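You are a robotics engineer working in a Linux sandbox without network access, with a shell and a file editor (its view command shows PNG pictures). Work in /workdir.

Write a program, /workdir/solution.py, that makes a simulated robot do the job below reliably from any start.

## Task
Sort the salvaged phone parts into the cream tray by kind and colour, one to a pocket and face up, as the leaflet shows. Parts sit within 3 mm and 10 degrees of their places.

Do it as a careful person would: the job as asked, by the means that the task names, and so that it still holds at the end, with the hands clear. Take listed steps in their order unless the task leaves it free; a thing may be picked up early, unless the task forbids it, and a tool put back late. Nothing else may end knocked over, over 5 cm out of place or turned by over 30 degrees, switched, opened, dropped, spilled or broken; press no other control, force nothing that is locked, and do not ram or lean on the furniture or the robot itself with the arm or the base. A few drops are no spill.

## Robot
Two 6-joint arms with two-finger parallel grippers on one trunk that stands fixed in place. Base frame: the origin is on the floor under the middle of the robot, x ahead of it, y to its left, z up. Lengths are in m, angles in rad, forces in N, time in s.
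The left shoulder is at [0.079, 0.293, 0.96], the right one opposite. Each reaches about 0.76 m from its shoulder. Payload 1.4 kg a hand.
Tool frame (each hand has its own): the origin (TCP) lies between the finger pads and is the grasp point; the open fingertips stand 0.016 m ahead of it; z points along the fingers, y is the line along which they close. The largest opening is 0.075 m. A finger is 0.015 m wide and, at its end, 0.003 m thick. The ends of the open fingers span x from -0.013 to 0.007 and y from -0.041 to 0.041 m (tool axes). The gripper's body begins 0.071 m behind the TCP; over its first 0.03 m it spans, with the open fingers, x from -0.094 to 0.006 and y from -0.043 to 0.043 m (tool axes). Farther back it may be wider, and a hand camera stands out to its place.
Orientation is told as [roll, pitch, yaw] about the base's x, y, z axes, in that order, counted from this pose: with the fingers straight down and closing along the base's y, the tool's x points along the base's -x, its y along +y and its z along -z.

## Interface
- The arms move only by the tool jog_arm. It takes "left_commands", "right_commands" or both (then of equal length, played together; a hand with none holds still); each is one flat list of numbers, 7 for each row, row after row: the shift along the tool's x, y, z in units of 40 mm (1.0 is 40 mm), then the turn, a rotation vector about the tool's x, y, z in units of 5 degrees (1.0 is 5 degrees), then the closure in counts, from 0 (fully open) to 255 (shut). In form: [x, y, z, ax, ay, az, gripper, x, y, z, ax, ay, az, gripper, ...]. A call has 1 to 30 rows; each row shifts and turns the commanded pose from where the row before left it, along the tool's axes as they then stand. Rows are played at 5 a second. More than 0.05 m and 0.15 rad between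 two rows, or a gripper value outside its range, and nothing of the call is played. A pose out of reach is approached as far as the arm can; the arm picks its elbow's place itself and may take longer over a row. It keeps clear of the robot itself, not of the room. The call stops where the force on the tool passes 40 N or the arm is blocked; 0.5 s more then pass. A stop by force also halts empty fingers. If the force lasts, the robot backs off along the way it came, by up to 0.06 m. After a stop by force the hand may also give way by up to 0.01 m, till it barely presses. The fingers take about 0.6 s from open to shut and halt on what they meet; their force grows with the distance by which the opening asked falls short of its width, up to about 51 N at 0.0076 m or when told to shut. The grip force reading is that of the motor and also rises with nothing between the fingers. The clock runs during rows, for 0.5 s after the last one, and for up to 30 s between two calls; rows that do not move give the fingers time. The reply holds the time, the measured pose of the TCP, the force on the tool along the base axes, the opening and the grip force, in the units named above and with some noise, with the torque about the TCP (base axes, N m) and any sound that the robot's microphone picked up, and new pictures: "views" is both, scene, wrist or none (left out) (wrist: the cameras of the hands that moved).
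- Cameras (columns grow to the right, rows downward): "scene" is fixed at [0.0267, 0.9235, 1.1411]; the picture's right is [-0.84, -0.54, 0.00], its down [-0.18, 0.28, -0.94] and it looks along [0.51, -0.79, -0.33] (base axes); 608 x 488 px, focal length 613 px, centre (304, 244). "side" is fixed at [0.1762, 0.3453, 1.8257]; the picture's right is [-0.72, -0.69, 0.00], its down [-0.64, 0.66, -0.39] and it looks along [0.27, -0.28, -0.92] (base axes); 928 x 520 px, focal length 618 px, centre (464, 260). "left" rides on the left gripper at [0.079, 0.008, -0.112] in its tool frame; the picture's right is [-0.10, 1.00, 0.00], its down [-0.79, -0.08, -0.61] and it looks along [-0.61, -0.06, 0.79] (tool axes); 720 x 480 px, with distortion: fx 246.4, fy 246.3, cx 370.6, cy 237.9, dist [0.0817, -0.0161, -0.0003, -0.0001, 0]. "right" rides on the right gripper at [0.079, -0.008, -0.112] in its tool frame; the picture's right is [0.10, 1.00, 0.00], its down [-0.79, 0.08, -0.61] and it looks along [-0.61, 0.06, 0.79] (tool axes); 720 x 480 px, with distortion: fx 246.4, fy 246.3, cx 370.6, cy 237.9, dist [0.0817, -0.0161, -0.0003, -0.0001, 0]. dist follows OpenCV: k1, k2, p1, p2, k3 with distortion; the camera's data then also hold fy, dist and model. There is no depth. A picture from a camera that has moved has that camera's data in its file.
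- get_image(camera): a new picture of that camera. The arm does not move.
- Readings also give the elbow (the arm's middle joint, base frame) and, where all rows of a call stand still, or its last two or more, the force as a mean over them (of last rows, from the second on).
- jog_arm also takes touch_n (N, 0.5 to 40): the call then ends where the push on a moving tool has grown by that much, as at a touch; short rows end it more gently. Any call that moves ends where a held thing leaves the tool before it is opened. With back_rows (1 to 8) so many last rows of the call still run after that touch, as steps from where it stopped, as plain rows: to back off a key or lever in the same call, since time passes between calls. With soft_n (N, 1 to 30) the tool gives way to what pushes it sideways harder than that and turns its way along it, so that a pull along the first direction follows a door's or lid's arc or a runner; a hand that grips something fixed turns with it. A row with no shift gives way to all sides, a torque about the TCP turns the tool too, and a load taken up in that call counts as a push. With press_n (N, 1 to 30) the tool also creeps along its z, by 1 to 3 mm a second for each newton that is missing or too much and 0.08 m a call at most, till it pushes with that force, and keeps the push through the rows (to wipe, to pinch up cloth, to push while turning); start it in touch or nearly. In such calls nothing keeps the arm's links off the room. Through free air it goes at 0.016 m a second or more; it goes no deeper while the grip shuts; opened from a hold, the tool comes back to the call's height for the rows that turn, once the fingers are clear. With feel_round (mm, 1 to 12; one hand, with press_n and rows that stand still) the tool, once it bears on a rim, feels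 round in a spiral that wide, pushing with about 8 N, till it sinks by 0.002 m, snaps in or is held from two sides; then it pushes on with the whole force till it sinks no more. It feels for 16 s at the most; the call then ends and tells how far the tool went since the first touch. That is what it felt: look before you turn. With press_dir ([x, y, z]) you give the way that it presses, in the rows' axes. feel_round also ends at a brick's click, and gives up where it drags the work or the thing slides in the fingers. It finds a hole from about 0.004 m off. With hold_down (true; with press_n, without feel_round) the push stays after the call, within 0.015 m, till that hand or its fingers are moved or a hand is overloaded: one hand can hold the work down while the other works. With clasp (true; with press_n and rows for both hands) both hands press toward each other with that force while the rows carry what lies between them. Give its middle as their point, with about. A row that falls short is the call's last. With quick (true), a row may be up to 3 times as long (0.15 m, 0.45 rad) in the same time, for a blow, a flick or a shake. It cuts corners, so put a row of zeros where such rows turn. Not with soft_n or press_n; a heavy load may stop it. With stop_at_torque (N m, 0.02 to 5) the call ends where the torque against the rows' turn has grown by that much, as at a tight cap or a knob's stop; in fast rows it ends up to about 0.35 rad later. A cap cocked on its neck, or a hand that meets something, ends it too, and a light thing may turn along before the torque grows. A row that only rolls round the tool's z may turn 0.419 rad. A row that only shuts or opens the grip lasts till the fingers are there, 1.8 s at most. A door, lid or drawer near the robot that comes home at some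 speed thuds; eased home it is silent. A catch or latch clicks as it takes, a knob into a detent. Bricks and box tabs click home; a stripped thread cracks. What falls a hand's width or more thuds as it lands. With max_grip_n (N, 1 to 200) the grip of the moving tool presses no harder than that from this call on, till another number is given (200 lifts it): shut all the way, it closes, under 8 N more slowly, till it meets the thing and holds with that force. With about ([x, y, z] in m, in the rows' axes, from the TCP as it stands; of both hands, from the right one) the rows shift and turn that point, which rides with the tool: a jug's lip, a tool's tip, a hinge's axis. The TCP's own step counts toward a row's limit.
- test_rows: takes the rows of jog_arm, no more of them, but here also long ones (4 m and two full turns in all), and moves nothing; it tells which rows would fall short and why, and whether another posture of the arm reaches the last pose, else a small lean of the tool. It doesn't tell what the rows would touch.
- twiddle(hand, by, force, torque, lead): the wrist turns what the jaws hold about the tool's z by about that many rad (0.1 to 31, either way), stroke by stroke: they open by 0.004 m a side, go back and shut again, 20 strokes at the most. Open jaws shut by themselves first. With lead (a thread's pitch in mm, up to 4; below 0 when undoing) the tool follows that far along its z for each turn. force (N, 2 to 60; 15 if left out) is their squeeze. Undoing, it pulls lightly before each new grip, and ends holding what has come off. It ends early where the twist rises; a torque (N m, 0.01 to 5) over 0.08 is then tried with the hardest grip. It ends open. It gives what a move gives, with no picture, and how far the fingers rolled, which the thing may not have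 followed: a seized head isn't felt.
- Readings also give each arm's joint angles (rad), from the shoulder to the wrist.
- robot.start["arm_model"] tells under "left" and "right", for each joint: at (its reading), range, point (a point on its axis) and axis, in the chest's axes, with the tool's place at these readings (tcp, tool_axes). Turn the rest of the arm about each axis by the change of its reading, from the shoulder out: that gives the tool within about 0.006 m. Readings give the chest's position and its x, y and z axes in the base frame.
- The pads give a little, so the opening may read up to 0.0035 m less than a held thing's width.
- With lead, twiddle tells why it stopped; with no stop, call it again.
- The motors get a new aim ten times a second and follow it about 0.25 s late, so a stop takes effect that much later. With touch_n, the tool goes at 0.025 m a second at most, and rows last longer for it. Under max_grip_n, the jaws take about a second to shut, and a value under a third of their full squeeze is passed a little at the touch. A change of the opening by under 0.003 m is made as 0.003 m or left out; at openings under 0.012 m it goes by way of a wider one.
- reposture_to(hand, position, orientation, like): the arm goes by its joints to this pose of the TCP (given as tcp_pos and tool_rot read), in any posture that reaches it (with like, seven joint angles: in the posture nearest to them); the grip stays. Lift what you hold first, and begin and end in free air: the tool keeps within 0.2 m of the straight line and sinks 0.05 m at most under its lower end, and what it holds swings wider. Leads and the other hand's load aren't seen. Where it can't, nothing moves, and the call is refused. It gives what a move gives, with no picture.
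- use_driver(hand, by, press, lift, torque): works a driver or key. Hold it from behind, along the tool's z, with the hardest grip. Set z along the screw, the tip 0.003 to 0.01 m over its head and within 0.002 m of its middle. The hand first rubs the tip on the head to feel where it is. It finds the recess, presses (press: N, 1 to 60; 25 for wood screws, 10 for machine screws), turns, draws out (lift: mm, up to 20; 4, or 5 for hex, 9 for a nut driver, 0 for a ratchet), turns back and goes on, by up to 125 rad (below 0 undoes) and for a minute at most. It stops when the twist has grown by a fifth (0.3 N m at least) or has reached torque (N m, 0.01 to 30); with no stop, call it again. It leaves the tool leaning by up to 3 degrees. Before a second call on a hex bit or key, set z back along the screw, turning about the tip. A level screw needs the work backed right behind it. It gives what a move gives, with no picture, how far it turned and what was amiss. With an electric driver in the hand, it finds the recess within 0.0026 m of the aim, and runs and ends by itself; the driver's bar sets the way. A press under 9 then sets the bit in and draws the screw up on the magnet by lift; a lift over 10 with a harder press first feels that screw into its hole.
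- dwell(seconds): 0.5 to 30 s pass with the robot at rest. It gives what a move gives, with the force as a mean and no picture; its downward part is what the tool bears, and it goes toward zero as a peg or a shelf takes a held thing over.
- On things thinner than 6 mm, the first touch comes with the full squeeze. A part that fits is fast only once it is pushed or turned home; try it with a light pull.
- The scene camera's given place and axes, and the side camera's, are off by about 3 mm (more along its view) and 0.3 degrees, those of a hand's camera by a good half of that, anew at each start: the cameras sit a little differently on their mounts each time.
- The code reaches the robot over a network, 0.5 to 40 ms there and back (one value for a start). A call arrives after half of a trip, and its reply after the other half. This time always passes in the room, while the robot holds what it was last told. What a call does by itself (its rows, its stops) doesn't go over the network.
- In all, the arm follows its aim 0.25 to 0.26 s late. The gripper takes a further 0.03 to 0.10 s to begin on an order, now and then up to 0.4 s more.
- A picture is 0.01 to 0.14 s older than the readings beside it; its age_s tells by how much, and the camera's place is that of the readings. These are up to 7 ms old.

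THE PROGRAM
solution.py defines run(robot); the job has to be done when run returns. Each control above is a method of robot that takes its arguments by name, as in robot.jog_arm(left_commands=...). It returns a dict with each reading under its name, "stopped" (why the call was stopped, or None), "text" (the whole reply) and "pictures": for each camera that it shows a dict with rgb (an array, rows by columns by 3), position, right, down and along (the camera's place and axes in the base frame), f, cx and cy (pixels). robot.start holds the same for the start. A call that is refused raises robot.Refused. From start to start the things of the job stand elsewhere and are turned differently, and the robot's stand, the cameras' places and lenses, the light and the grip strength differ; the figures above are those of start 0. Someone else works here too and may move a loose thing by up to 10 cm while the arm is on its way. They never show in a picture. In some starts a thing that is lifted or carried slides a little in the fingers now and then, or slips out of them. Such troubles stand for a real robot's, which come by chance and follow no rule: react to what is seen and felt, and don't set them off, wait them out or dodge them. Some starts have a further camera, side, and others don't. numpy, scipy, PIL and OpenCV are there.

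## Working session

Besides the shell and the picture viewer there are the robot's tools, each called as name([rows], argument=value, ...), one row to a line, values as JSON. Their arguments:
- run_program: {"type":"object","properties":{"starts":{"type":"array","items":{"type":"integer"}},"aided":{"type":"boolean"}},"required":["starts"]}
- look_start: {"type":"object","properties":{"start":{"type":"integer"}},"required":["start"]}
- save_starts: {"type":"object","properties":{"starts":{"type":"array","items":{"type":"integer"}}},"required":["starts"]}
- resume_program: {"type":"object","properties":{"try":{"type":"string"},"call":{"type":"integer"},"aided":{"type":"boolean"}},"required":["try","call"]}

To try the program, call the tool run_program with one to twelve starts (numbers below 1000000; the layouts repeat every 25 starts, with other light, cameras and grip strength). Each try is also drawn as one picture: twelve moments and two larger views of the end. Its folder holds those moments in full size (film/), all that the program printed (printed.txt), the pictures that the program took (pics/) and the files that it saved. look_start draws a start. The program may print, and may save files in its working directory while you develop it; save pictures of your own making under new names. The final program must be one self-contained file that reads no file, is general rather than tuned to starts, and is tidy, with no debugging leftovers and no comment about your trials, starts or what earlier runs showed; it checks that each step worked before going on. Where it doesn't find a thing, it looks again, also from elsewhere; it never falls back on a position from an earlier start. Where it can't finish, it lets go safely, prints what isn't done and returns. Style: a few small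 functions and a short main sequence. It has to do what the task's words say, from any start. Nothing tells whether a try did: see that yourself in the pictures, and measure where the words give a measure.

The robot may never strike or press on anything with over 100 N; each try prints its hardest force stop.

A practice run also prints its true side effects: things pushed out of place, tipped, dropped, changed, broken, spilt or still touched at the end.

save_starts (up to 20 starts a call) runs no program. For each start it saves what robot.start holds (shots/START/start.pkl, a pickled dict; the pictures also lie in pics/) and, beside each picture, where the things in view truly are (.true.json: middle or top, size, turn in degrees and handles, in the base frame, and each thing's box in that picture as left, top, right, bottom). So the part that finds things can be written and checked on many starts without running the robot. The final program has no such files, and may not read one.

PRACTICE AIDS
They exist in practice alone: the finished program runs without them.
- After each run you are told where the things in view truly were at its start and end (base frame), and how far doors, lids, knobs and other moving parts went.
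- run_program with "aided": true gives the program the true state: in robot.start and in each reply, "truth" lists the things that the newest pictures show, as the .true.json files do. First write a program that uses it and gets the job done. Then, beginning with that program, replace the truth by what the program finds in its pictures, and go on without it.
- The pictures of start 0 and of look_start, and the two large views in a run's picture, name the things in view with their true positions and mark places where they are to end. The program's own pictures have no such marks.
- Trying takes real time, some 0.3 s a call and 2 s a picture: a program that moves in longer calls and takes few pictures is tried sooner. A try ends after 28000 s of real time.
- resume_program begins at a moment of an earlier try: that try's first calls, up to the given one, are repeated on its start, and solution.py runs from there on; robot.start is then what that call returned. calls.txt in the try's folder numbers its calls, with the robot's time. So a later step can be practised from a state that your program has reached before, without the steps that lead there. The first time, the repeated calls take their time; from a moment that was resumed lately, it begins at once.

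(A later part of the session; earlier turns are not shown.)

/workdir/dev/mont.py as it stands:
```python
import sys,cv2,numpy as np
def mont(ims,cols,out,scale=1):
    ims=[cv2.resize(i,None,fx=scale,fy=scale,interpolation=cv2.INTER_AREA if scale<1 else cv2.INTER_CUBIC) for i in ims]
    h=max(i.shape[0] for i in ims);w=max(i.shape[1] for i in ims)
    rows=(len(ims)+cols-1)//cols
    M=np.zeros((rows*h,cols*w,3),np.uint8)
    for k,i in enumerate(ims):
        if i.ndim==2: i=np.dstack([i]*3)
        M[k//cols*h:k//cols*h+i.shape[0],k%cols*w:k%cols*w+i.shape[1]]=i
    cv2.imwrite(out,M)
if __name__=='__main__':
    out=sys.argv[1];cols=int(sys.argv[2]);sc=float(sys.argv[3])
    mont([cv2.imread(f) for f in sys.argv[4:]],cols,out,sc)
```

```bash
cd /workdir; cat > dev/truth.py <<'E'
import json,glob
import numpy as np
def things(s):
    out={}
    for f in glob.glob(f'/workdir/shots/{s}/pics/*.true.json'):
        for t in json.load(open(f))['things']:
            out[(t['name'],tuple(t['centre']))]=t
    return list(out.values())
if __name__=='__main__':
  for s in range(25):
    T=things(s)
    import collections
    print(s,collections.Counter(t['name'] for t in T))
    if s<3:
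        for t in sorted(T,key=lambda t:(t['name'],t['centre'])): print('   ',{k:v for k,v in t.items() if k!='box'})
    else:
        print('   ',[(t['centre'],t['yaw']) for t in T if t['name']=='camera module'])
E
python3 dev/truth.py
```

```text
0 Counter({'charge port board': 6, 'dual sim holder': 6, 'camera bezel': 2, 'camera module': 2})
    {'name': 'camera bezel', 'centre': [0.386, -0.163, 0.731], 'size': [0.032, 0.032, 0.003], 'yaw': -105.0, 'tilt': 0, 'foot_top_z': [0.73, 0.733]}
    {'name': 'camera bezel', 'centre': [0.387, -0.255, 0.731], 'size': [0.032, 0.032, 0.003], 'yaw': -75.0, 'tilt': 0, 'foot_top_z': [0.73, 0.733]}
    {'name': 'camera module', 'centre': [0.347, 0.237, 0.724], 'size': [0.014, 0.014, 0.008], 'yaw': -137.0, 'tilt': 0, 'foot_top_z': [0.72, 0.728]}
    {'name': 'camera module', 'centre': [0.349, 0.106, 0.724], 'size': [0.014, 0.014, 0.008], 'yaw': 101.0, 'tilt': 0, 'foot_top_z': [0.72, 0.728]}
    {'name': 'charge port board', 'centre': [0.473, 0.456, 0.732], 'size': [0.044, 0.023, 0.003], 'yaw': -91.0, 'tilt': 0, 'foot_top_z': [0.73, 0.733]}
    {'name': 'charge port board', 'centre': [0.572, -0.245, 0.732], 'size': [0.044, 0.023, 0.003], 'yaw': 81.0, 'tilt': 0, 'foot_top_z': [0.73, 0.733]}
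    {'name': 'charge port board', 'centre': [0.596, 0.468, 0.732], 'size': [0.044, 0.023, 0.003], 'yaw': 106.0, 'tilt': 0, 'foot_top_z': [0.73, 0.733]}
    {'name': 'charge port board', 'centre': [0.609, 0.378, 0.732], 'size': [0.044, 0.023, 0.003], 'yaw': -79.0, 'tilt': 0, 'foot_top_z': [0.73, 0.733]}
    {'name': 'charge port board', 'centre': [0.637, -0.241, 0.732], 'size': [0.044, 0.023, 0.003], 'yaw': -103.0, 'tilt': 0, 'foot_top_z': [0.73, 0.733]}
    {'name': 'charge port board', 'centre': [0.658, 0.474, 0.732], 'size': [0.044, 0.023, 0.003], 'yaw': 106.0, 'tilt': 0, 'foot_top_z': [0.73, 0.733]}
    {'name': 'dual sim holder', 'centre': [0.415, 0.451, 0.731], 'size': [0.036, 0.015, 0.002], 'yaw': -105.0, 'tilt': 0, 'foot_top_z': [0.73, 0.732]}
    {'name': 'dual sim holder', 'centre': [0.504, -0.156, 0.731], 'size': [0.036, 0.015, 0.002], 'yaw': -89.0, 'tilt': 0, 'foot_top_z': [0.73, 0.732]}
    {'name': 'dual sim holder', 'centre': [0.51, -0.249, 0.731], 'size': [0.036, 0.015, 0.002], 'yaw': 91.0, 'tilt': 0, 'foot_top_z': [0.73, 0.732]}
    {'name': 'dual sim holder', 'centre': [0.571, -0.152, 0.731], 'size': [0.036, 0.015, 0.002], 'yaw': 94.0, 'tilt': 0, 'foot_top_z': [0.73, 0.732]}
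    {'name': 'dual sim holder', 'centre': [0.634, -0.149, 0.731], 'size': [0.036, 0.015, 0.002], 'yaw': -98.0, 'tilt': 0, 'foot_top_z': [0.73, 0.732]}
    {'name': 'dual sim holder', 'centre': [0.664, 0.383, 0.731], 'size': [0.036, 0.015, 0.002], 'yaw': 80.0, 'tilt': 0, 'foot_top_z': [0.73, 0.732]}
1 Counter({'charge port board': 6, 'dual sim holder': 6, 'camera bezel': 2, 'camera module': 2})
    {'name': 'camera bezel', 'centre': [0.39, -0.323, 0.731], 'size': [0.032, 0.032, 0.003], 'yaw': -90.0, 'tilt': 0, 'foot_top_z': [0.73, 0.733]}
    {'name': 'camera bezel', 'centre': [0.415, -0.234, 0.731], 'size': [0.032, 0.032, 0.003], 'yaw': -121.0, 'tilt': 0, 'foot_top_z': [0.73, 0.733]}
    {'name': 'camera module', 'centre': [0.387, 0.188, 0.726], 'size': [0.014, 0.014, 0.008], 'yaw': -65.0, 'tilt': 11, 'foot_top_z': [0.72, 0.731]}
    {'name': 'camera module', 'centre': [0.477, -0.365, 0.727], 'size': [0.014, 0.014, 0.008], 'yaw': 30.0, 'tilt': 0, 'foot_top_z': [0.723, 0.731]}
    {'name': 'charge port board', 'centre': [0.422, 0.338, 0.732], 'size': [0.044, 0.023, 0.003], 'yaw': -96.0, 'tilt': 0, 'foot_top_z': [0.73, 0.733]}
    {'name': 'charge port board', 'centre': [0.545, 0.338, 0.732], 'size': [0.044, 0.023, 0.003], 'yaw': 100.0, 'tilt': 0, 'foot_top_z': [0.73, 0.733]}
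    {'name': 'charge port board', 'centre': [0.549, 0.246, 0.732], 'size': [0.044, 0.023, 0.003], 'yaw': -84.0, 'tilt': 0, 'foot_top_z': [0.73, 0.733]}
    {'name': 'charge port board', 'centre': [0.571, -0.363, 0.732], 'size': [0.044, 0.023, 0.003], 'yaw': 66.0, 'tilt': 0, 'foot_top_z': [0.73, 0.733]}
    {'name': 'charge port board', 'centre': [0.607, 0.338, 0.732], 'size': [0.044, 0.023, 0.003], 'yaw': 101.0, 'tilt': 0, 'foot_top_z': [0.73, 0.733]}
    {'name': 'charge port board', 'centre': [0.635, -0.377, 0.732], 'size': [0.044, 0.023, 0.003], 'yaw': -119.0, 'tilt': 0, 'foot_top_z': [0.73, 0.733]}
    {'name': 'dual sim holder', 'centre': [0.363, 0.338, 0.731], 'size': [0.036, 0.015, 0.002], 'yaw': -111.0, 'tilt': 0, 'foot_top_z': [0.73, 0.732]}
    {'name': 'dual sim holder', 'centre': [0.511, -0.351, 0.731], 'size': [0.036, 0.015, 0.002], 'yaw': 75.0, 'tilt': 0, 'foot_top_z': [0.73, 0.732]}
    {'name': 'dual sim holder', 'centre': [0.53, -0.259, 0.731], 'size': [0.036, 0.015, 0.002], 'yaw': -104.0, 'tilt': 0, 'foot_top_z': [0.73, 0.732]}
    {'name': 'dual sim holder', 'centre': [0.596, -0.274, 0.731], 'size': [0.036, 0.015, 0.002], 'yaw': 78.0, 'tilt': 0, 'foot_top_z': [0.73, 0.732]}
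    {'name': 'dual sim holder', 'centre': [0.605, 0.246, 0.731], 'size': [0.036, 0.015, 0.002], 'yaw': 75.0, 'tilt': 0, 'foot_top_z': [0.73, 0.732]}
    {'name': 'dual sim holder', 'centre': [0.657, -0.287, 0.731], 'size': [0.036, 0.015, 0.002], 'yaw': -113.0, 'tilt': 0, 'foot_top_z': [0.73, 0.732]}
2 Counter({'charge port board': 6, 'dual sim holder': 6, 'camera bezel': 2, 'camera module': 2})
    {'name': 'camera bezel', 'centre': [0.342, -0.254, 0.731], 'size': [0.032, 0.032, 0.003], 'yaw': -103.0, 'tilt': 0, 'foot_top_z': [0.73, 0.733]}
    {'name': 'camera bezel', 'centre': [0.345, -0.346, 0.731], 'size': [0.032, 0.032, 0.003], 'yaw': -73.0, 'tilt': 0, 'foot_top_z': [0.73, 0.733]}
    {'name': 'camera module', 'centre': [0.388, -0.396, 0.726], 'size': [0.014, 0.014, 0.008], 'yaw': 177.0, 'tilt': 17, 'foot_top_z': [0.72, 0.732]}
    {'name': 'camera module', 'centre': [0.458, 0.478, 0.724], 'size': [0.014, 0.014, 0.008], 'yaw': 172.0, 'tilt': 0, 'foot_top_z': [0.72, 0.728]}
    {'name': 'charge port board', 'centre': [0.409, 0.408, 0.732], 'size': [0.044, 0.023, 0.003], 'yaw': -97.0, 'tilt': 0, 'foot_top_z': [0.73, 0.733]}
    {'name': 'charge port board', 'centre': [0.53, -0.329, 0.732], 'size': [0.044, 0.023, 0.003], 'yaw': 84.0, 'tilt': 0, 'foot_top_z': [0.73, 0.733]}
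    {'name': 'charge port board', 'centre': [0.532, 0.406, 0.732], 'size': [0.044, 0.023, 0.003], 'yaw': 99.0, 'tilt': 0, 'foot_top_z': [0.73, 0.733]}
    {'name': 'charge port board', 'centre': [0.534, 0.314, 0.732], 'size': [0.044, 0.023, 0.003], 'yaw': -85.0, 'tilt': 0, 'foot_top_z': [0.73, 0.733]}
    {'name': 'charge port board', 'centre': [0.595, -0.323, 0.732], 'size': [0.044, 0.023, 0.003], 'yaw': -101.0, 'tilt': 0, 'foot_top_z': [0.73, 0.733]}
    {'name': 'charge port board', 'centre': [0.595, 0.404, 0.732], 'size': [0.044, 0.023, 0.003], 'yaw': 100.0, 'tilt': 0, 'foot_top_z': [0.73, 0.733]}
    {'name': 'dual sim holder', 'centre': [0.351, 0.409, 0.731], 'size': [0.036, 0.015, 0.002], 'yaw': -112.0, 'tilt': 0, 'foot_top_z': [0.73, 0.732]}
    {'name': 'dual sim holder', 'centre': [0.459, -0.243, 0.731], 'size': [0.036, 0.015, 0.002], 'yaw': -87.0, 'tilt': 0, 'foot_top_z': [0.73, 0.732]}
    {'name': 'dual sim holder', 'centre': [0.469, -0.336, 0.731], 'size': [0.036, 0.015, 0.002], 'yaw': 93.0, 'tilt': 0, 'foot_top_z': [0.73, 0.732]}
    {'name': 'dual sim holder', 'centre': [0.526, -0.237, 0.731], 'size': [0.036, 0.015, 0.002], 'yaw': 96.0, 'tilt': 0, 'foot_top_z': [0.73, 0.732]}
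    {'name': 'dual sim holder', 'centre': [0.588, -0.231, 0.731], 'size': [0.036, 0.015, 0.002], 'yaw': -95.0, 'tilt': 0, 'foot_top_z': [0.73, 0.732]}
    {'name': 'dual sim holder', 'centre': [0.59, 0.312, 0.731], 'size': [0.036, 0.015, 0.002], 'yaw': 74.0, 'tilt': 0, 'foot_top_z': [0.73, 0.732]}
3 Counter({'charge port board': 6, 'dual sim holder': 6, 'camera bezel': 2, 'camera module': 2})
    [([0.356, 0.113, 0.724], -147.0), ([0.515, -0.339, 0.724], 147.0)]
4 Counter({'charge port board': 6, 'dual sim holder': 6, 'camera bezel': 2, 'camera module': 2})
    [([0.259, 0.433, 0.724], 19.0), ([0.715, -0.221, 0.724], 130.0)]
5 Counter({'charge port board': 6, 'dual sim holder': 6, 'camera bezel': 2, 'camera module': 2})
    [([0.551, 0.394, 0.727], 122.0), ([0.295, -0.002, 0.724], -12.0)]
6 Counter({'charge port board': 6, 'dual sim holder': 6, 'camera bezel': 2, 'camera module': 2})
    [([0.496, 0.399, 0.727], 82.0), ([0.564, -0.129, 0.727], 147.0)]
7 Counter({'charge port board': 6, 'dual sim holder': 6, 'camera bezel': 2, 'camera module': 2})
    [([0.642, 0.491, 0.724], -105.0), ([0.627, -0.049, 0.724], 23.0)]
8 Counter({'charge port board': 6, 'dual sim holder': 6, 'camera bezel': 2, 'camera module': 2})
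    [([0.66, 0.223, 0.724], 132.0), ([0.65, -0.174, 0.724], -100.0)]
9 Counter({'charge port board': 6, 'dual sim holder': 6, 'camera bezel': 2, 'camera module': 2})
    [([0.587, 0.416, 0.73], 162.0), ([0.357, -0.203, 0.727], -132.0)]
10 Counter({'charge port board': 6, 'dual sim holder': 6, 'camera bezel': 2, 'camera module': 2})
    [([0.343, 0.089, 0.724], 174.0), ([0.673, -0.376, 0.726], 111.0)]
11 Counter({'charge port board': 6, 'dual sim holder': 6, 'camera bezel': 2, 'camera module': 2})
    [([0.283, 0.218, 0.724], 26.0), ([0.289, -0.113, 0.734], 22.0)]
12 Counter({'charge port board': 6, 'dual sim holder': 6, 'camera bezel': 2, 'camera module': 2})
    [([0.209, 0.06, 0.724], -116.0), ([0.541, -0.146, 0.727], 117.0)]
13 Counter({'charge port board': 6, 'dual sim holder': 6, 'camera bezel': 2, 'camera module': 2})
    [([0.505, 0.271, 0.727], -65.0), ([0.553, -0.287, 0.727], 147.0)]
14 Counter({'charge port board': 6, 'dual sim holder': 6, 'camera bezel': 2, 'camera module': 2})
    [([0.354, 0.321, 0.727], 96.0), ([0.448, -0.342, 0.731], -13.0)]
15 Counter({'charge port board': 6, 'dual sim holder': 6, 'camera bezel': 2, 'camera module': 2})
    [([0.313, 0.117, 0.724], 73.0), ([0.53, -0.181, 0.734], 49.0)]
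16 Counter({'charge port board': 6, 'dual sim holder': 6, 'camera bezel': 2, 'camera module': 2})
    [([0.472, 0.468, 0.727], -55.0), ([0.357, -0.191, 0.727], -137.0)]
17 Counter({'charge port board': 6, 'dual sim holder': 6, 'camera bezel': 2, 'camera module': 2})
    [([0.499, 0.271, 0.727], 68.0), ([0.436, -0.363, 0.727], 79.0)]
18 Counter({'charge port board': 6, 'dual sim holder': 6, 'camera bezel': 2, 'camera module': 2})
    [([0.302, 0.492, 0.724], 69.0), ([0.579, -0.244, 0.736], 61.0)]
19 Counter({'charge port board': 6, 'dual sim holder': 6, 'camera bezel': 2, 'camera module': 2})
    [([0.598, 0.161, 0.724], -61.0), ([0.322, -0.122, 0.727], -106.0)]
20 Counter({'charge port board': 6, 'dual sim holder': 6, 'camera bezel': 2, 'camera module': 2})
    [([0.428, 0.399, 0.727], 157.0), ([0.498, -0.442, 0.724], 66.0)]
21 Counter({'charge port board': 6, 'dual sim holder': 6, 'camera bezel': 2, 'camera module': 2})
    [([0.332, 0.146, 0.724], -164.0), ([0.523, -0.347, 0.727], 41.0)]
22 Counter({'charge port board': 6, 'dual sim holder': 6, 'camera bezel': 2, 'camera module': 2})
    [([0.633, 0.267, 0.736], -79.0), ([0.639, -0.222, 0.727], -104.0)]
23 Counter({'charge port board': 6, 'dual sim holder': 6, 'camera bezel': 2, 'camera module': 2})
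    [([0.576, 0.409, 0.727], -12.0), ([0.613, -0.249, 0.727], -2.0)]
24 Counter({'charge port board': 6, 'dual sim holder': 6, 'camera bezel': 2, 'camera module': 2})
    [([0.602, 0.394, 0.727], 106.0), ([0.492, -0.369, 0.73], 154.0)]
```

View /workdir/runs/003_start2/pics/000_side.png

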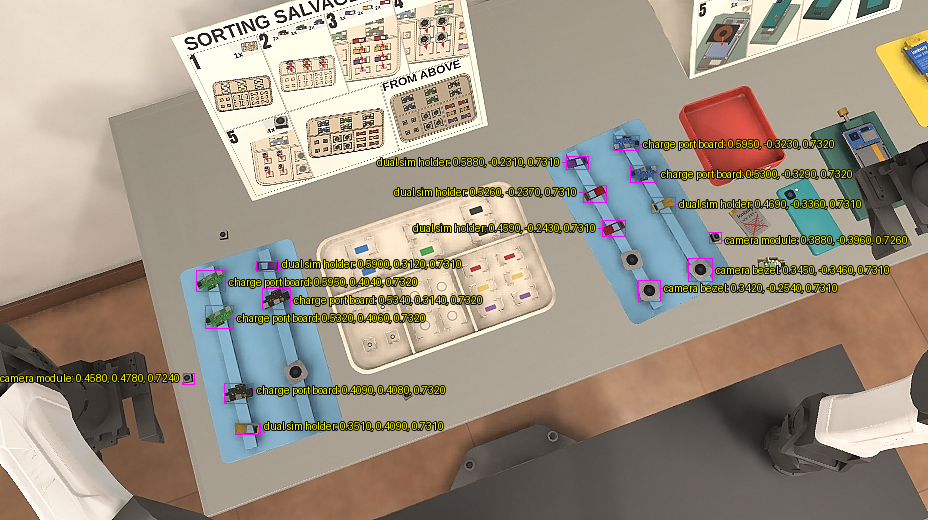

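```bash
cd /workdir; cat > solution.py <<'E'
import numpy as np, pickle, time, os, sys
from scipy.spatial.transform import Rotation as Rot
R0=np.diag([-1.,1,-1])
def rpy(r,p,y): return Rot.from_euler('xyz',[r,p,y]).as_matrix()@R0
LOG=[]
class Arm:
    def __init__(s,robot,h):
        s.r=robot;s.h=h;s.g=0;s.read(robot.start);s.p=s.mp.copy();s.R=s.mR.copy()
    def read(s,o):
        s.mp=np.array(o[s.h+'_tcp_pos']);s.mR=rpy(*o[s.h+'_tool_rot']);s.o=o
    def go(s,p,R,g=None,views='wrist',step=0.03,hold=2,**k):
        p=np.array(p,float)
        if g is not None: s.g=g
        rv=Rot.from_matrix(s.R.T@R).as_rotvec()
        n=int(max(1,np.ceil(np.linalg.norm(p-s.p)/step),np.ceil(np.linalg.norm(rv)/0.12)))
        rows=[];Rc=s.R
        for i in range(n):
            rows+=list(Rc.T@(p-s.p)/n/0.04)+list(rv/n/np.radians(5))+[s.g]
            Rc=Rc@Rot.from_rotvec(rv/n).as_matrix()
        rows+=[0,0,0,0,0,0,s.g]*hold
        t=time.time()
        o=s.r.jog_arm(**{s.h+'_commands':[float(x) for x in rows]},views=views,**k)
        s.p,s.R=p,R;s.read(o)
        print(s.h,'cmd',p,'err mm',np.round((s.mp-p)*1e3,1),'deg',np.round(np.degrees(Rot.from_matrix(s.mR@R.T).as_rotvec()),1),o['stopped'],o[s.h+'_wrist_force'],o[s.h+'_joint angles'],'t',o['t'],'real %.1f'%(time.time()-t))
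        LOG.append((s.h,p,R,o))
        return o
def run(robot):
    print(os.getcwd(),os.listdir('.'),sys.path,os.cpu_count())
    L=Arm(robot,'left');Rr=Arm(robot,'right')
    o=L.go(L.p,L.R);print(o['text'])
    L.go(L.p,L.R,views='none')
    L.go(L.p,L.R,views='none')
    o=L.go([0.42,0.06,0.90],rpy(0,0,0))
    L.go([0.45,0.06,0.85],rpy(0,0.2,0))
    L.go([0.45,0.06,0.80],rpy(0,0,0))
    L.go([0.45,0.15,0.79],rpy(0,0,0))
    L.go([0.45,-0.03,0.79],rpy(0,0,0))
    L.go([0.52,0.06,0.79],rpy(0,-0.3,0))
    L.go([0.52,0.16,0.79],rpy(0,-0.3,0))
    L.go([0.52,0.16,0.85],rpy(0,-0.3,0))
    L.go([0.56,0.16,0.83],rpy(0,-0.9,0))
    L.go([0.58,0.0,0.80],rpy(0,-0.9,0))
    o=L.go([0.55,0.06,0.80],rpy(0,-0.9,0));print(o['text'])
    L.go([0.5,0.36,0.85],rpy(0,-0.3,0))
    L.go([0.55,0.36,0.78],rpy(0,-0.3,0))
    L.go([0.42,0.36,0.78],rpy(0,0,0),views='both')
    Rr.go([0.42,-0.29,0.88],rpy(0,0,0))
    Rr.go([0.42,-0.29,0.78],rpy(0,0,0))
    Rr.go([0.56,-0.29,0.78],rpy(0,-0.3,0))
    pickle.dump(LOG,open('log.pkl','wb'))
E
```

```text
(no output)
```

run_program(starts=[2])

```text
start 2: the program ran to its end; ended at 37 s after 20 calls; force stops 0; side effects: none; picture: runs/004_start2/film.png
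truly, at the start (base frame, m): charge port board middle [0.53, -0.329, 0.732], turned 84.0 degrees; charge port board middle [0.595, -0.323, 0.732], turned -101.0 degrees; charge port board middle [0.532, 0.406, 0.732], turned 99.0 degrees; charge port board middle [0.595, 0.404, 0.732], turned 100.0 degrees; charge port board middle [0.534, 0.314, 0.732], turned -85.0 degrees; charge port board middle [0.409, 0.408, 0.732], turned -97.0 degrees; dual sim holder middle [0.459, -0.243, 0.731], turned -87.0 degrees; dual sim holder middle [0.526, -0.237, 0.731], turned 96.0 degrees; dual sim holder middle [0.469, -0.336, 0.731], turned 93.0 degrees; dual sim holder middle [0.351, 0.409, 0.731], turned -112.0 degrees; dual sim holder middle [0.588, -0.231, 0.731], turned -95.0 degrees; dual sim holder middle [0.59, 0.312, 0.731], turned 74.0 degrees; camera bezel middle [0.342, -0.254, 0.731], turned -103.0 degrees; camera module middle [0.458, 0.478, 0.724], turned 172.0 degrees; camera bezel middle [0.345, -0.346, 0.731], turned -73.0 degrees; camera module middle [0.388, -0.396, 0.726], turned 177.0 degrees
truly, at the end (base frame, m): charge port board middle [0.53, -0.329, 0.732], turned 84.0 degrees; charge port board middle [0.595, -0.323, 0.732], turned -101.0 degrees; charge port board middle [0.532, 0.406, 0.732], turned 99.0 degrees; charge port board middle [0.595, 0.404, 0.732], turned 100.0 degrees; charge port board middle [0.534, 0.314, 0.732], turned -85.0 degrees; charge port board middle [0.409, 0.408, 0.732], turned -97.0 degrees; dual sim holder middle [0.459, -0.243, 0.731], turned -87.0 degrees; dual sim holder middle [0.526, -0.237, 0.731], turned 96.0 degrees; dual sim holder middle [0.469, -0.336, 0.731], turned 93.0 degrees; dual sim holder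 middle [0.351, 0.409, 0.731], turned -112.0 degrees; dual sim holder middle [0.588, -0.231, 0.731], turned -95.0 degrees; dual sim holder middle [0.59, 0.312, 0.731], turned 74.0 degrees; camera bezel middle [0.342, -0.254, 0.731], turned -103.0 degrees; camera module middle [0.458, 0.478, 0.724], turned 172.0 degrees; camera bezel middle [0.345, -0.346, 0.731], turned -73.0 degrees; camera module middle [0.388, -0.396, 0.726], turned 177.0 degrees
0.564, 1.691, 0.297] t 17.1 real 0.7
left cmd [0.52 0.16 0.85] err mm [-17.2   4.6  14.1] deg [ 0.7 -3.4  0.3] None [-0.9, -0.1, -2.2] [0.312, 0.646, 0.0, 1.428, 0.728, 1.691, 0.297] t 18.4 real 0.7
left cmd [0.56 0.16 0.83] err mm [-10.    2.   26.9] deg [-0.7 -4.5  0.1] None [0.0, 0.2, 0.1] [0.347, 0.503, 0.0, 2.009, -0.319, 1.852, 0.209] t 20.4 real 1.1
left cmd [0.58 0.   0.8 ] err mm [-9.1  2.8 35.5] deg [-0.6 -4.9 -0.4] None [-5.4, 3.9, 0.5] [0.639, 0.845, 0.0, 1.482, -0.072, 2.08, 0.393] t 22.5 real 0.8
left cmd [0.55 0.06 0.8 ] err mm [-9.1  0.2 23.7] deg [ 0.1 -4.2  0.3] None [1.9, -2.1, -0.4] [0.579, 0.696, 0.0, 1.813, -0.255, 2.046, 0.354] t 24.0 real 0.7
t: 24.0
left_tcp_pos: [0.5409, 0.0602, 0.8237]
left_tool_rot: [0.003, -0.974, 0.002]
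left_wrist_force: [1.9, -2.1, -0.4]
left_mean force: [3.72, -3.8, -1.71]
left_moment: [-0.04, -0.03, 0.0]
left_grip_width: 0.0751
left_finger_force: 0.1
left_joint angles: [0.579, 0.696, 0.0, 1.813, -0.255, 2.046, 0.354]
left_elbow: [0.2182, 0.1961, 1.1631]
right_tcp_pos: [0.2499, -0.4808, 1.0141]
right_tool_rot: [-0.015, 0.002, -0.005]
right_wrist_force: [-0.1, 0.9, -0.7]
right_mean force: [0.22, -0.19, -0.09]
right_moment: [-0.05, 0.01, -0.02]
right_grip_width: 0.0751
right_finger_force: 0.1
right_joint angles: [-0.651, 0.089, 0.0, 1.599, 1.447, 1.585, -0.646]
right_elbow: [0.0951, -0.3259, 1.2229]
left joints allow a turn about the tool's z of: [2.443, -1.745]
chest position: [0.0, 0.0001, 0.9601]
chest axes: [[1.0, 0.0, 0.0], [0.0, 1.0, 0.0], [0.0, 0.0, 1.0]]
left cmd [0.5  0.36 0.85] err mm [-15.7   0.2  24.1] deg [ 0.3 -5.1  0.2] None [-5.4, -1.1, -0.9] [-0.147, 0.473, 0.0, 1.67, 0.614, 1.52, -0.134] t 27.1 real 1.1
left cmd [0.55 0.36 0.78] err mm [-12.    4.8  30.7] deg [ 0.1 -4.6  0. ] None [-5.2, -0.7, 1.2] [-0.14, 0.764, 0.0, 1.454, 0.545, 1.52, -0.129] t 28.6 real 0.7
left cmd [0.42 0.36 0.78] err mm [-7.2 -1.8 12.3] deg [-0.7 -4.2  0.1] None [3.1, -0.3, -2.2] [-0.155, 0.621, 0.0, 1.775, 0.674, 1.548, -0.152] t 30.6 real 1.0
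right cmd [ 0.42 -0.29  0.88] err mm [-2.6 -2.5  2.4] deg [-0.   0.2  0.4] None [-3.8, -0.7, 0.3] [0.019, 0.552, 0.0, 1.511, 1.084, 1.571, 0.014] t 33.5 real 1.0
right cmd [ 0.42 -0.29  0.78] err mm [ 3.4 -1.2  4.8] deg [ 0.  -0.8  0.3] None [-0.4, -1.0, 1.1] [0.023, 0.705, 0.0, 1.672, 0.75, 1.571, 0.017] t 35.2 real 0.8
right cmd [ 0.56 -0.29  0.78] err mm [-0.1  1.1  4.2] deg [ 0.2 -0.1  0.2] None [-2.1, 0.0, 0.4] [0.021, 0.946, 0.0, 1.22, 0.675, 1.573, 0.019] t 37.2 real 0.8
```

```bash
cd /workdir; ls runs/004_start2 runs/004_start2/*/; head -c 4500 runs/004_start2/printed.txt; cat runs/004_start2/calls.txt | cut -c1-200 | head
```

```text
runs/004_start2:
calls.txt
film
film.png
log.pkl
pics
printed.txt
solution.py

runs/004_start2/film/:
00_0s.png
01_8s.png
02_8s.png
03_14s.png
04_20s.png
05_20s.png
06_27s.png
07_27s.png
08_31s.png
09_37s.png
10_37s.png
11_37s.png

runs/004_start2/pics/:
000_left.json
000_left.png
000_right.json
000_right.png
000_scene.json
000_scene.png
000_side.json
000_side.png
001_left.json
001_left.png
004_left.json
004_left.png
006_left.json
006_left.png
007_left.json
007_left.png
008_left.json
008_left.png
009_left.json
009_left.png
011_left.json
011_left.png
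012_left.json
012_left.png
013_left.json
013_left.png
014_left.json
014_left.png
016_left.json
016_left.png
017_left.json
017_left.png
018_left.json
018_left.png
020_left.json
020_left.png
021_left.json
021_left.png
021_scene.json
021_scene.png
022_right.json
022_right.png
023_right.json
023_right.png
024_right.json
024_right.png
left cmd [0.348  0.5057 0.9367] err mm [0. 0. 0.] deg [ 0.1  0.  -0.1] None [-0.8, 1.1, 0.2] [-0.548, 0.454, 0.0, 1.438, 1.236, 1.587, -0.546] t 1.2 real 0.7
t: 1.2
left_tcp_pos: [0.348, 0.5057, 0.9367]
left_tool_rot: [0.021, -0.005, 0.002]
left_wrist_force: [-0.8, 1.1, 0.2]
left_mean force: [-0.34, 0.12, -0.13]
left_moment: [0.01, 0.0, 0.01]
left_grip_width: 0.0751
left_finger_force: 0.0
left_joint angles: [-0.548, 0.454, 0.0, 1.438, 1.236, 1.587, -0.546]
left_elbow: [0.1759, 0.371, 1.1967]
right_tcp_pos: [0.25, -0.4807, 1.0141]
right_tool_rot: [-0.015, 0.002, -0.005]
right_wrist_force: [-0.6, 0.1, 0.6]
right_mean force: [0.0, 0.06, 0.08]
right_moment: [0.02, -0.03, -0.03]
right_grip_width: 0.0751
right_finger_force: 0.0
right_joint angles: [-0.651, 0.089, 0.0, 1.599, 1.447, 1.585, -0.644]
right_elbow: [0.0951, -0.3259, 1.2229]
left joints allow a turn about the tool's z of: [1.396, -2.618]
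chest position: [0.0, 0.0001, 0.9601]
chest axes: [[1.0, 0.0, 0.0], [0.0, 1.0, 0.0], [0.0, 0.0, 1.0]]
left cmd [0.348  0.5057 0.9367] err mm [0. 0. 0.] deg [ 0.1  0.  -0.1] None [0.2, 0.2, 1.1] [-0.548, 0.454, 0.0, 1.438, 1.236, 1.587, -0.546] t 2.3 real 0.2
left cmd [0.348  0.5057 0.9367] err mm [0. 0. 0.] deg [ 0.1  0.  -0.1] None [-0.2, 0.2, 0.2] [-0.548, 0.454, 0.0, 1.438, 1.236, 1.587, -0.546] t 3.4 real 0.2
left cmd [0.42 0.06 0.9 ] err mm [-2.1 -0.6  3.5] deg [-0.9 -0.3 -0.1] None [-6.3, 3.9, -2.3] [0.536, 0.822, 0.0, 0.972, 1.335, 1.56, 0.534] t 7.5 real 1.3
left cmd [0.45 0.06 0.85] err mm [-13.6  -1.3  18.6] deg [ 0.1 -5.6 -0.1] None [-8.9, 3.5, -1.8] [0.504, 1.1, 0.0, 0.62, 1.513, 1.522, 0.501] t 8.4 real 0.6
left cmd [0.45 0.06 0.8 ] err mm [-8.9  2.8 14.1] deg [ 0.  -4.1  0. ] None [6.0, -3.1, -1.3] [0.522, 0.908, 0.0, 1.166, 1.005, 1.606, 0.52] t 9.8 real 0.6
left cmd [0.45 0.15 0.79] err mm [-10.4   0.1  12.5] deg [ 0.7 -4.1 -0.1] None [4.6, -2.9, -1.1] [0.354, 0.773, 0.0, 1.463, 0.845, 1.607, 0.351] t 11.5 real 0.8
left cmd [ 0.45 -0.03  0.79] err mm [-8.6  1.9 23.4] deg [-0.6 -4.7 -0.3] None [-8.3, 6.9, -1.2] [0.67, 1.22, 0.0, 0.567, 1.283, 1.613, 0.663] t 13.6 real 0.8
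left cmd [0.52 0.06 0.79] err mm [-14.3   0.3  14.4] deg [ 0.2 -3.   0.1] None [5.7, -3.2, -0.5] [0.51, 0.913, 0.0, 1.201, 0.719, 1.744, 0.483] t 15.4 real 1.2
left cmd [0.52 0.16 0.79] err mm [-8.6  1.6 18.3] deg [ 0.6 -3.7  0.4] None [4.4, -3.0, -1.5] [0.312, 0.752, 0.0, 1.48, 0.564, 1.691, 0.297] t 17.1 real 0.7
left cmd [0.52 0.16 0.85] err mm [-17.2   4.6  14.1] deg [ 0.7 -3.4  0.3] None [-0.9, -0.1, -2.2] [0.312, 0.646, 0.0, 1.428, 0.728, 1.691, 0.297] t 18.4 real 0.7
left cmd [0.56 0.16 0.83] err mm [-10.    2.   26.9] deg [-0.7 -4.5  0.1] None [0.0, 0.2, 0.1] [0.347, 0.503, 0.0, 2.009, -0.319, 1.852, 0.209] t 20.4 real 1.1
left cmd [0.58 0.   0.8 ] err mm [-9.1  2.8 35.5] deg [-0.6 -4.9 -0.4] None [-5.4, 3.9, 0.5] [0.639, 0.845, 0.0, 1.482, -0.072, 2.08, 0.393] t 22.5 real 0.8
left cmd [0.55 0.06 0.8 ] err mm [-9.1  0.2 23.7] deg [ 0.1 -4.2  0.3] None [1.9, -2.1, -0.4] [0.579, 0.696, 0.0, 1.813, -0.255, 2.046, 0.354] t 24.0 real 0.7
t: 24.0
left_tcp_pos: [0.5409, 0.0602, 0.8237]
left_tool_rot: [0.003, -0.974, 0.002]
left_wrist_force: [1.9, -2.1, -0.4]
left_mean force: [3.72, -3.8, -1.71]
left_moment: [-0.04, -0.03, 0.0]
left_grip_width: 0.0751
left_finger_force: 0.1
left_joint angles: [0.579, 0.696, 0.0, 1.813, -0.255, 2.046, 0.354]
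left_elbow: [0.2182, 0.1961, 1.1631]
right_tcp_pos: [0.2499, -0.4808, 1.0141]
right_tool_rot: [-0.015, 0.002, -0.005]
right_wrist_force: [-0.1, 0.9, -0.7]
right_mean force: [0.22, -0.19, -0.09]
right_moment: [-0.05, 0.01, -0.02]
right_grip_width: 0.0751
right_finger_force: 0.1
right_joint angles: [-0.651, 0.089, 0.0, 1.599, 1.447, 1.585, -0.646]
right_elbow: [0.0951, -0.3259, 1.2229]
left joints allow a turn about the tool's z of: [2.443, -1.745]
chest position: [0.0, 0.0001, 0.9601]
chest axes: [[1.0, 0.0, 0.0], [0.0, 1.0, 0.0], [0.0, 0.0, 1.0]]
left cmd [0.5  0.36 0.85] err mm [-15.7   0.2  24.1] deg [ 0.3 -5.1  0.2] None [-5.4, -1.1, -0.9] [-0.147, 0.41 1.2 s jog_arm
2 2.3 s jog_arm
3 3.4 s jog_arm
4 7.5 s jog_arm
5 8.4 s jog_arm
6 9.8 s jog_arm
7 11.5 s jog_arm
8 13.6 s jog_arm
9 15.4 s jog_arm
10 17.1 s jog_arm
```

View /workdir/runs/004_start2/film.png

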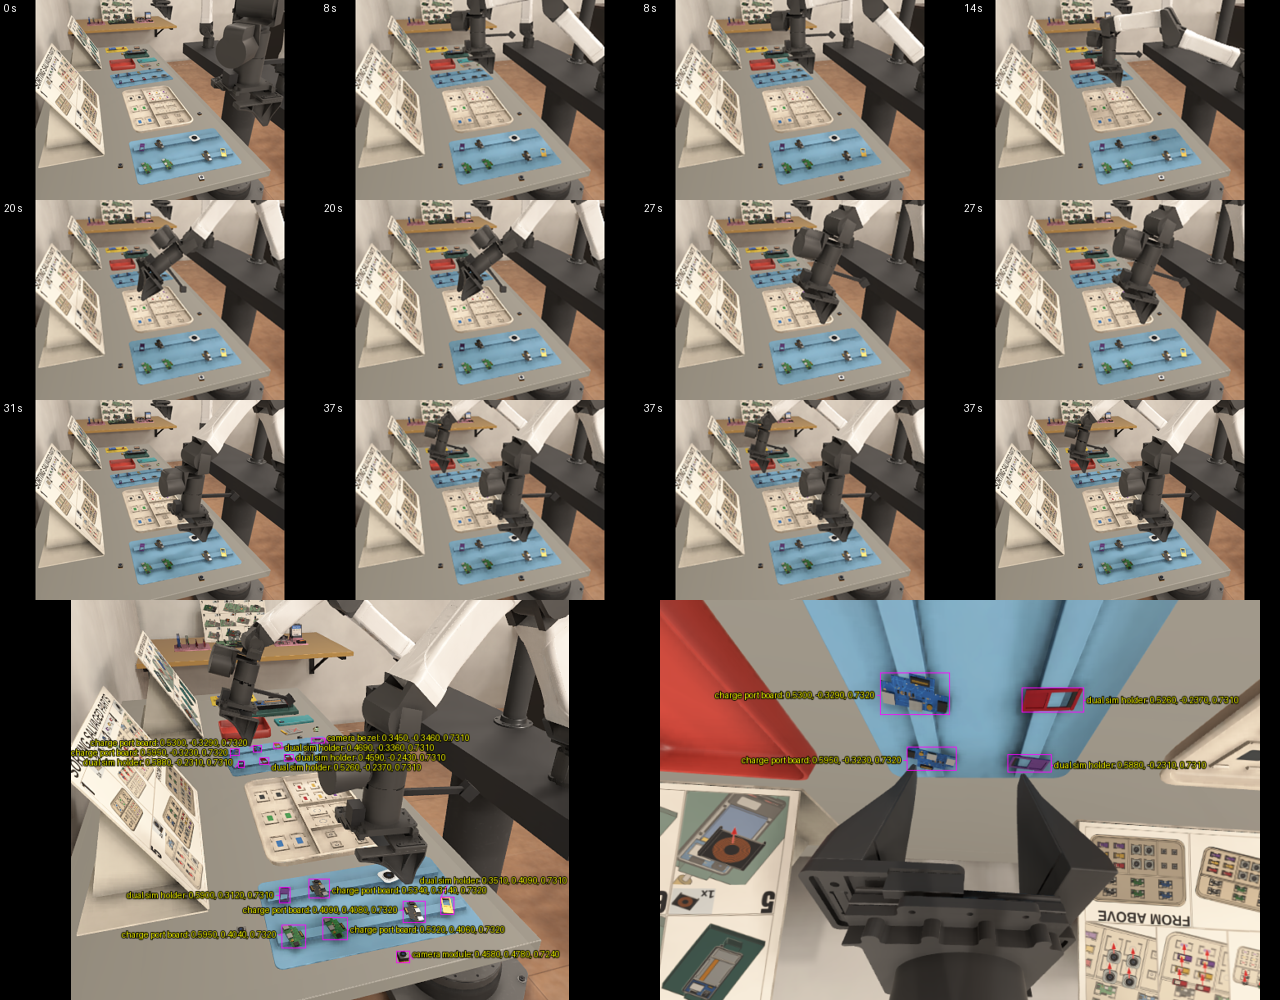

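```bash
cd /workdir; cat > dev/rot.py <<'E'
import sys,cv2
sys.path.insert(0,'/workdir/dev')
from mont import mont
out=sys.argv[1];cols=int(sys.argv[2]);sc=float(sys.argv[3])
mont([cv2.imread(f)[::-1,::-1] for f in sys.argv[4:]],cols,out,sc)
E
P=runs/004_start2/pics; python3 dev/rot.py dev/m1.png 2 1.3 $P/{007,008,011,012}_left.png;  python3 dev/rot.py dev/m2.png 2 1.3 $P/{013,014,016,017}_left.png
```

```text
(no output)
```

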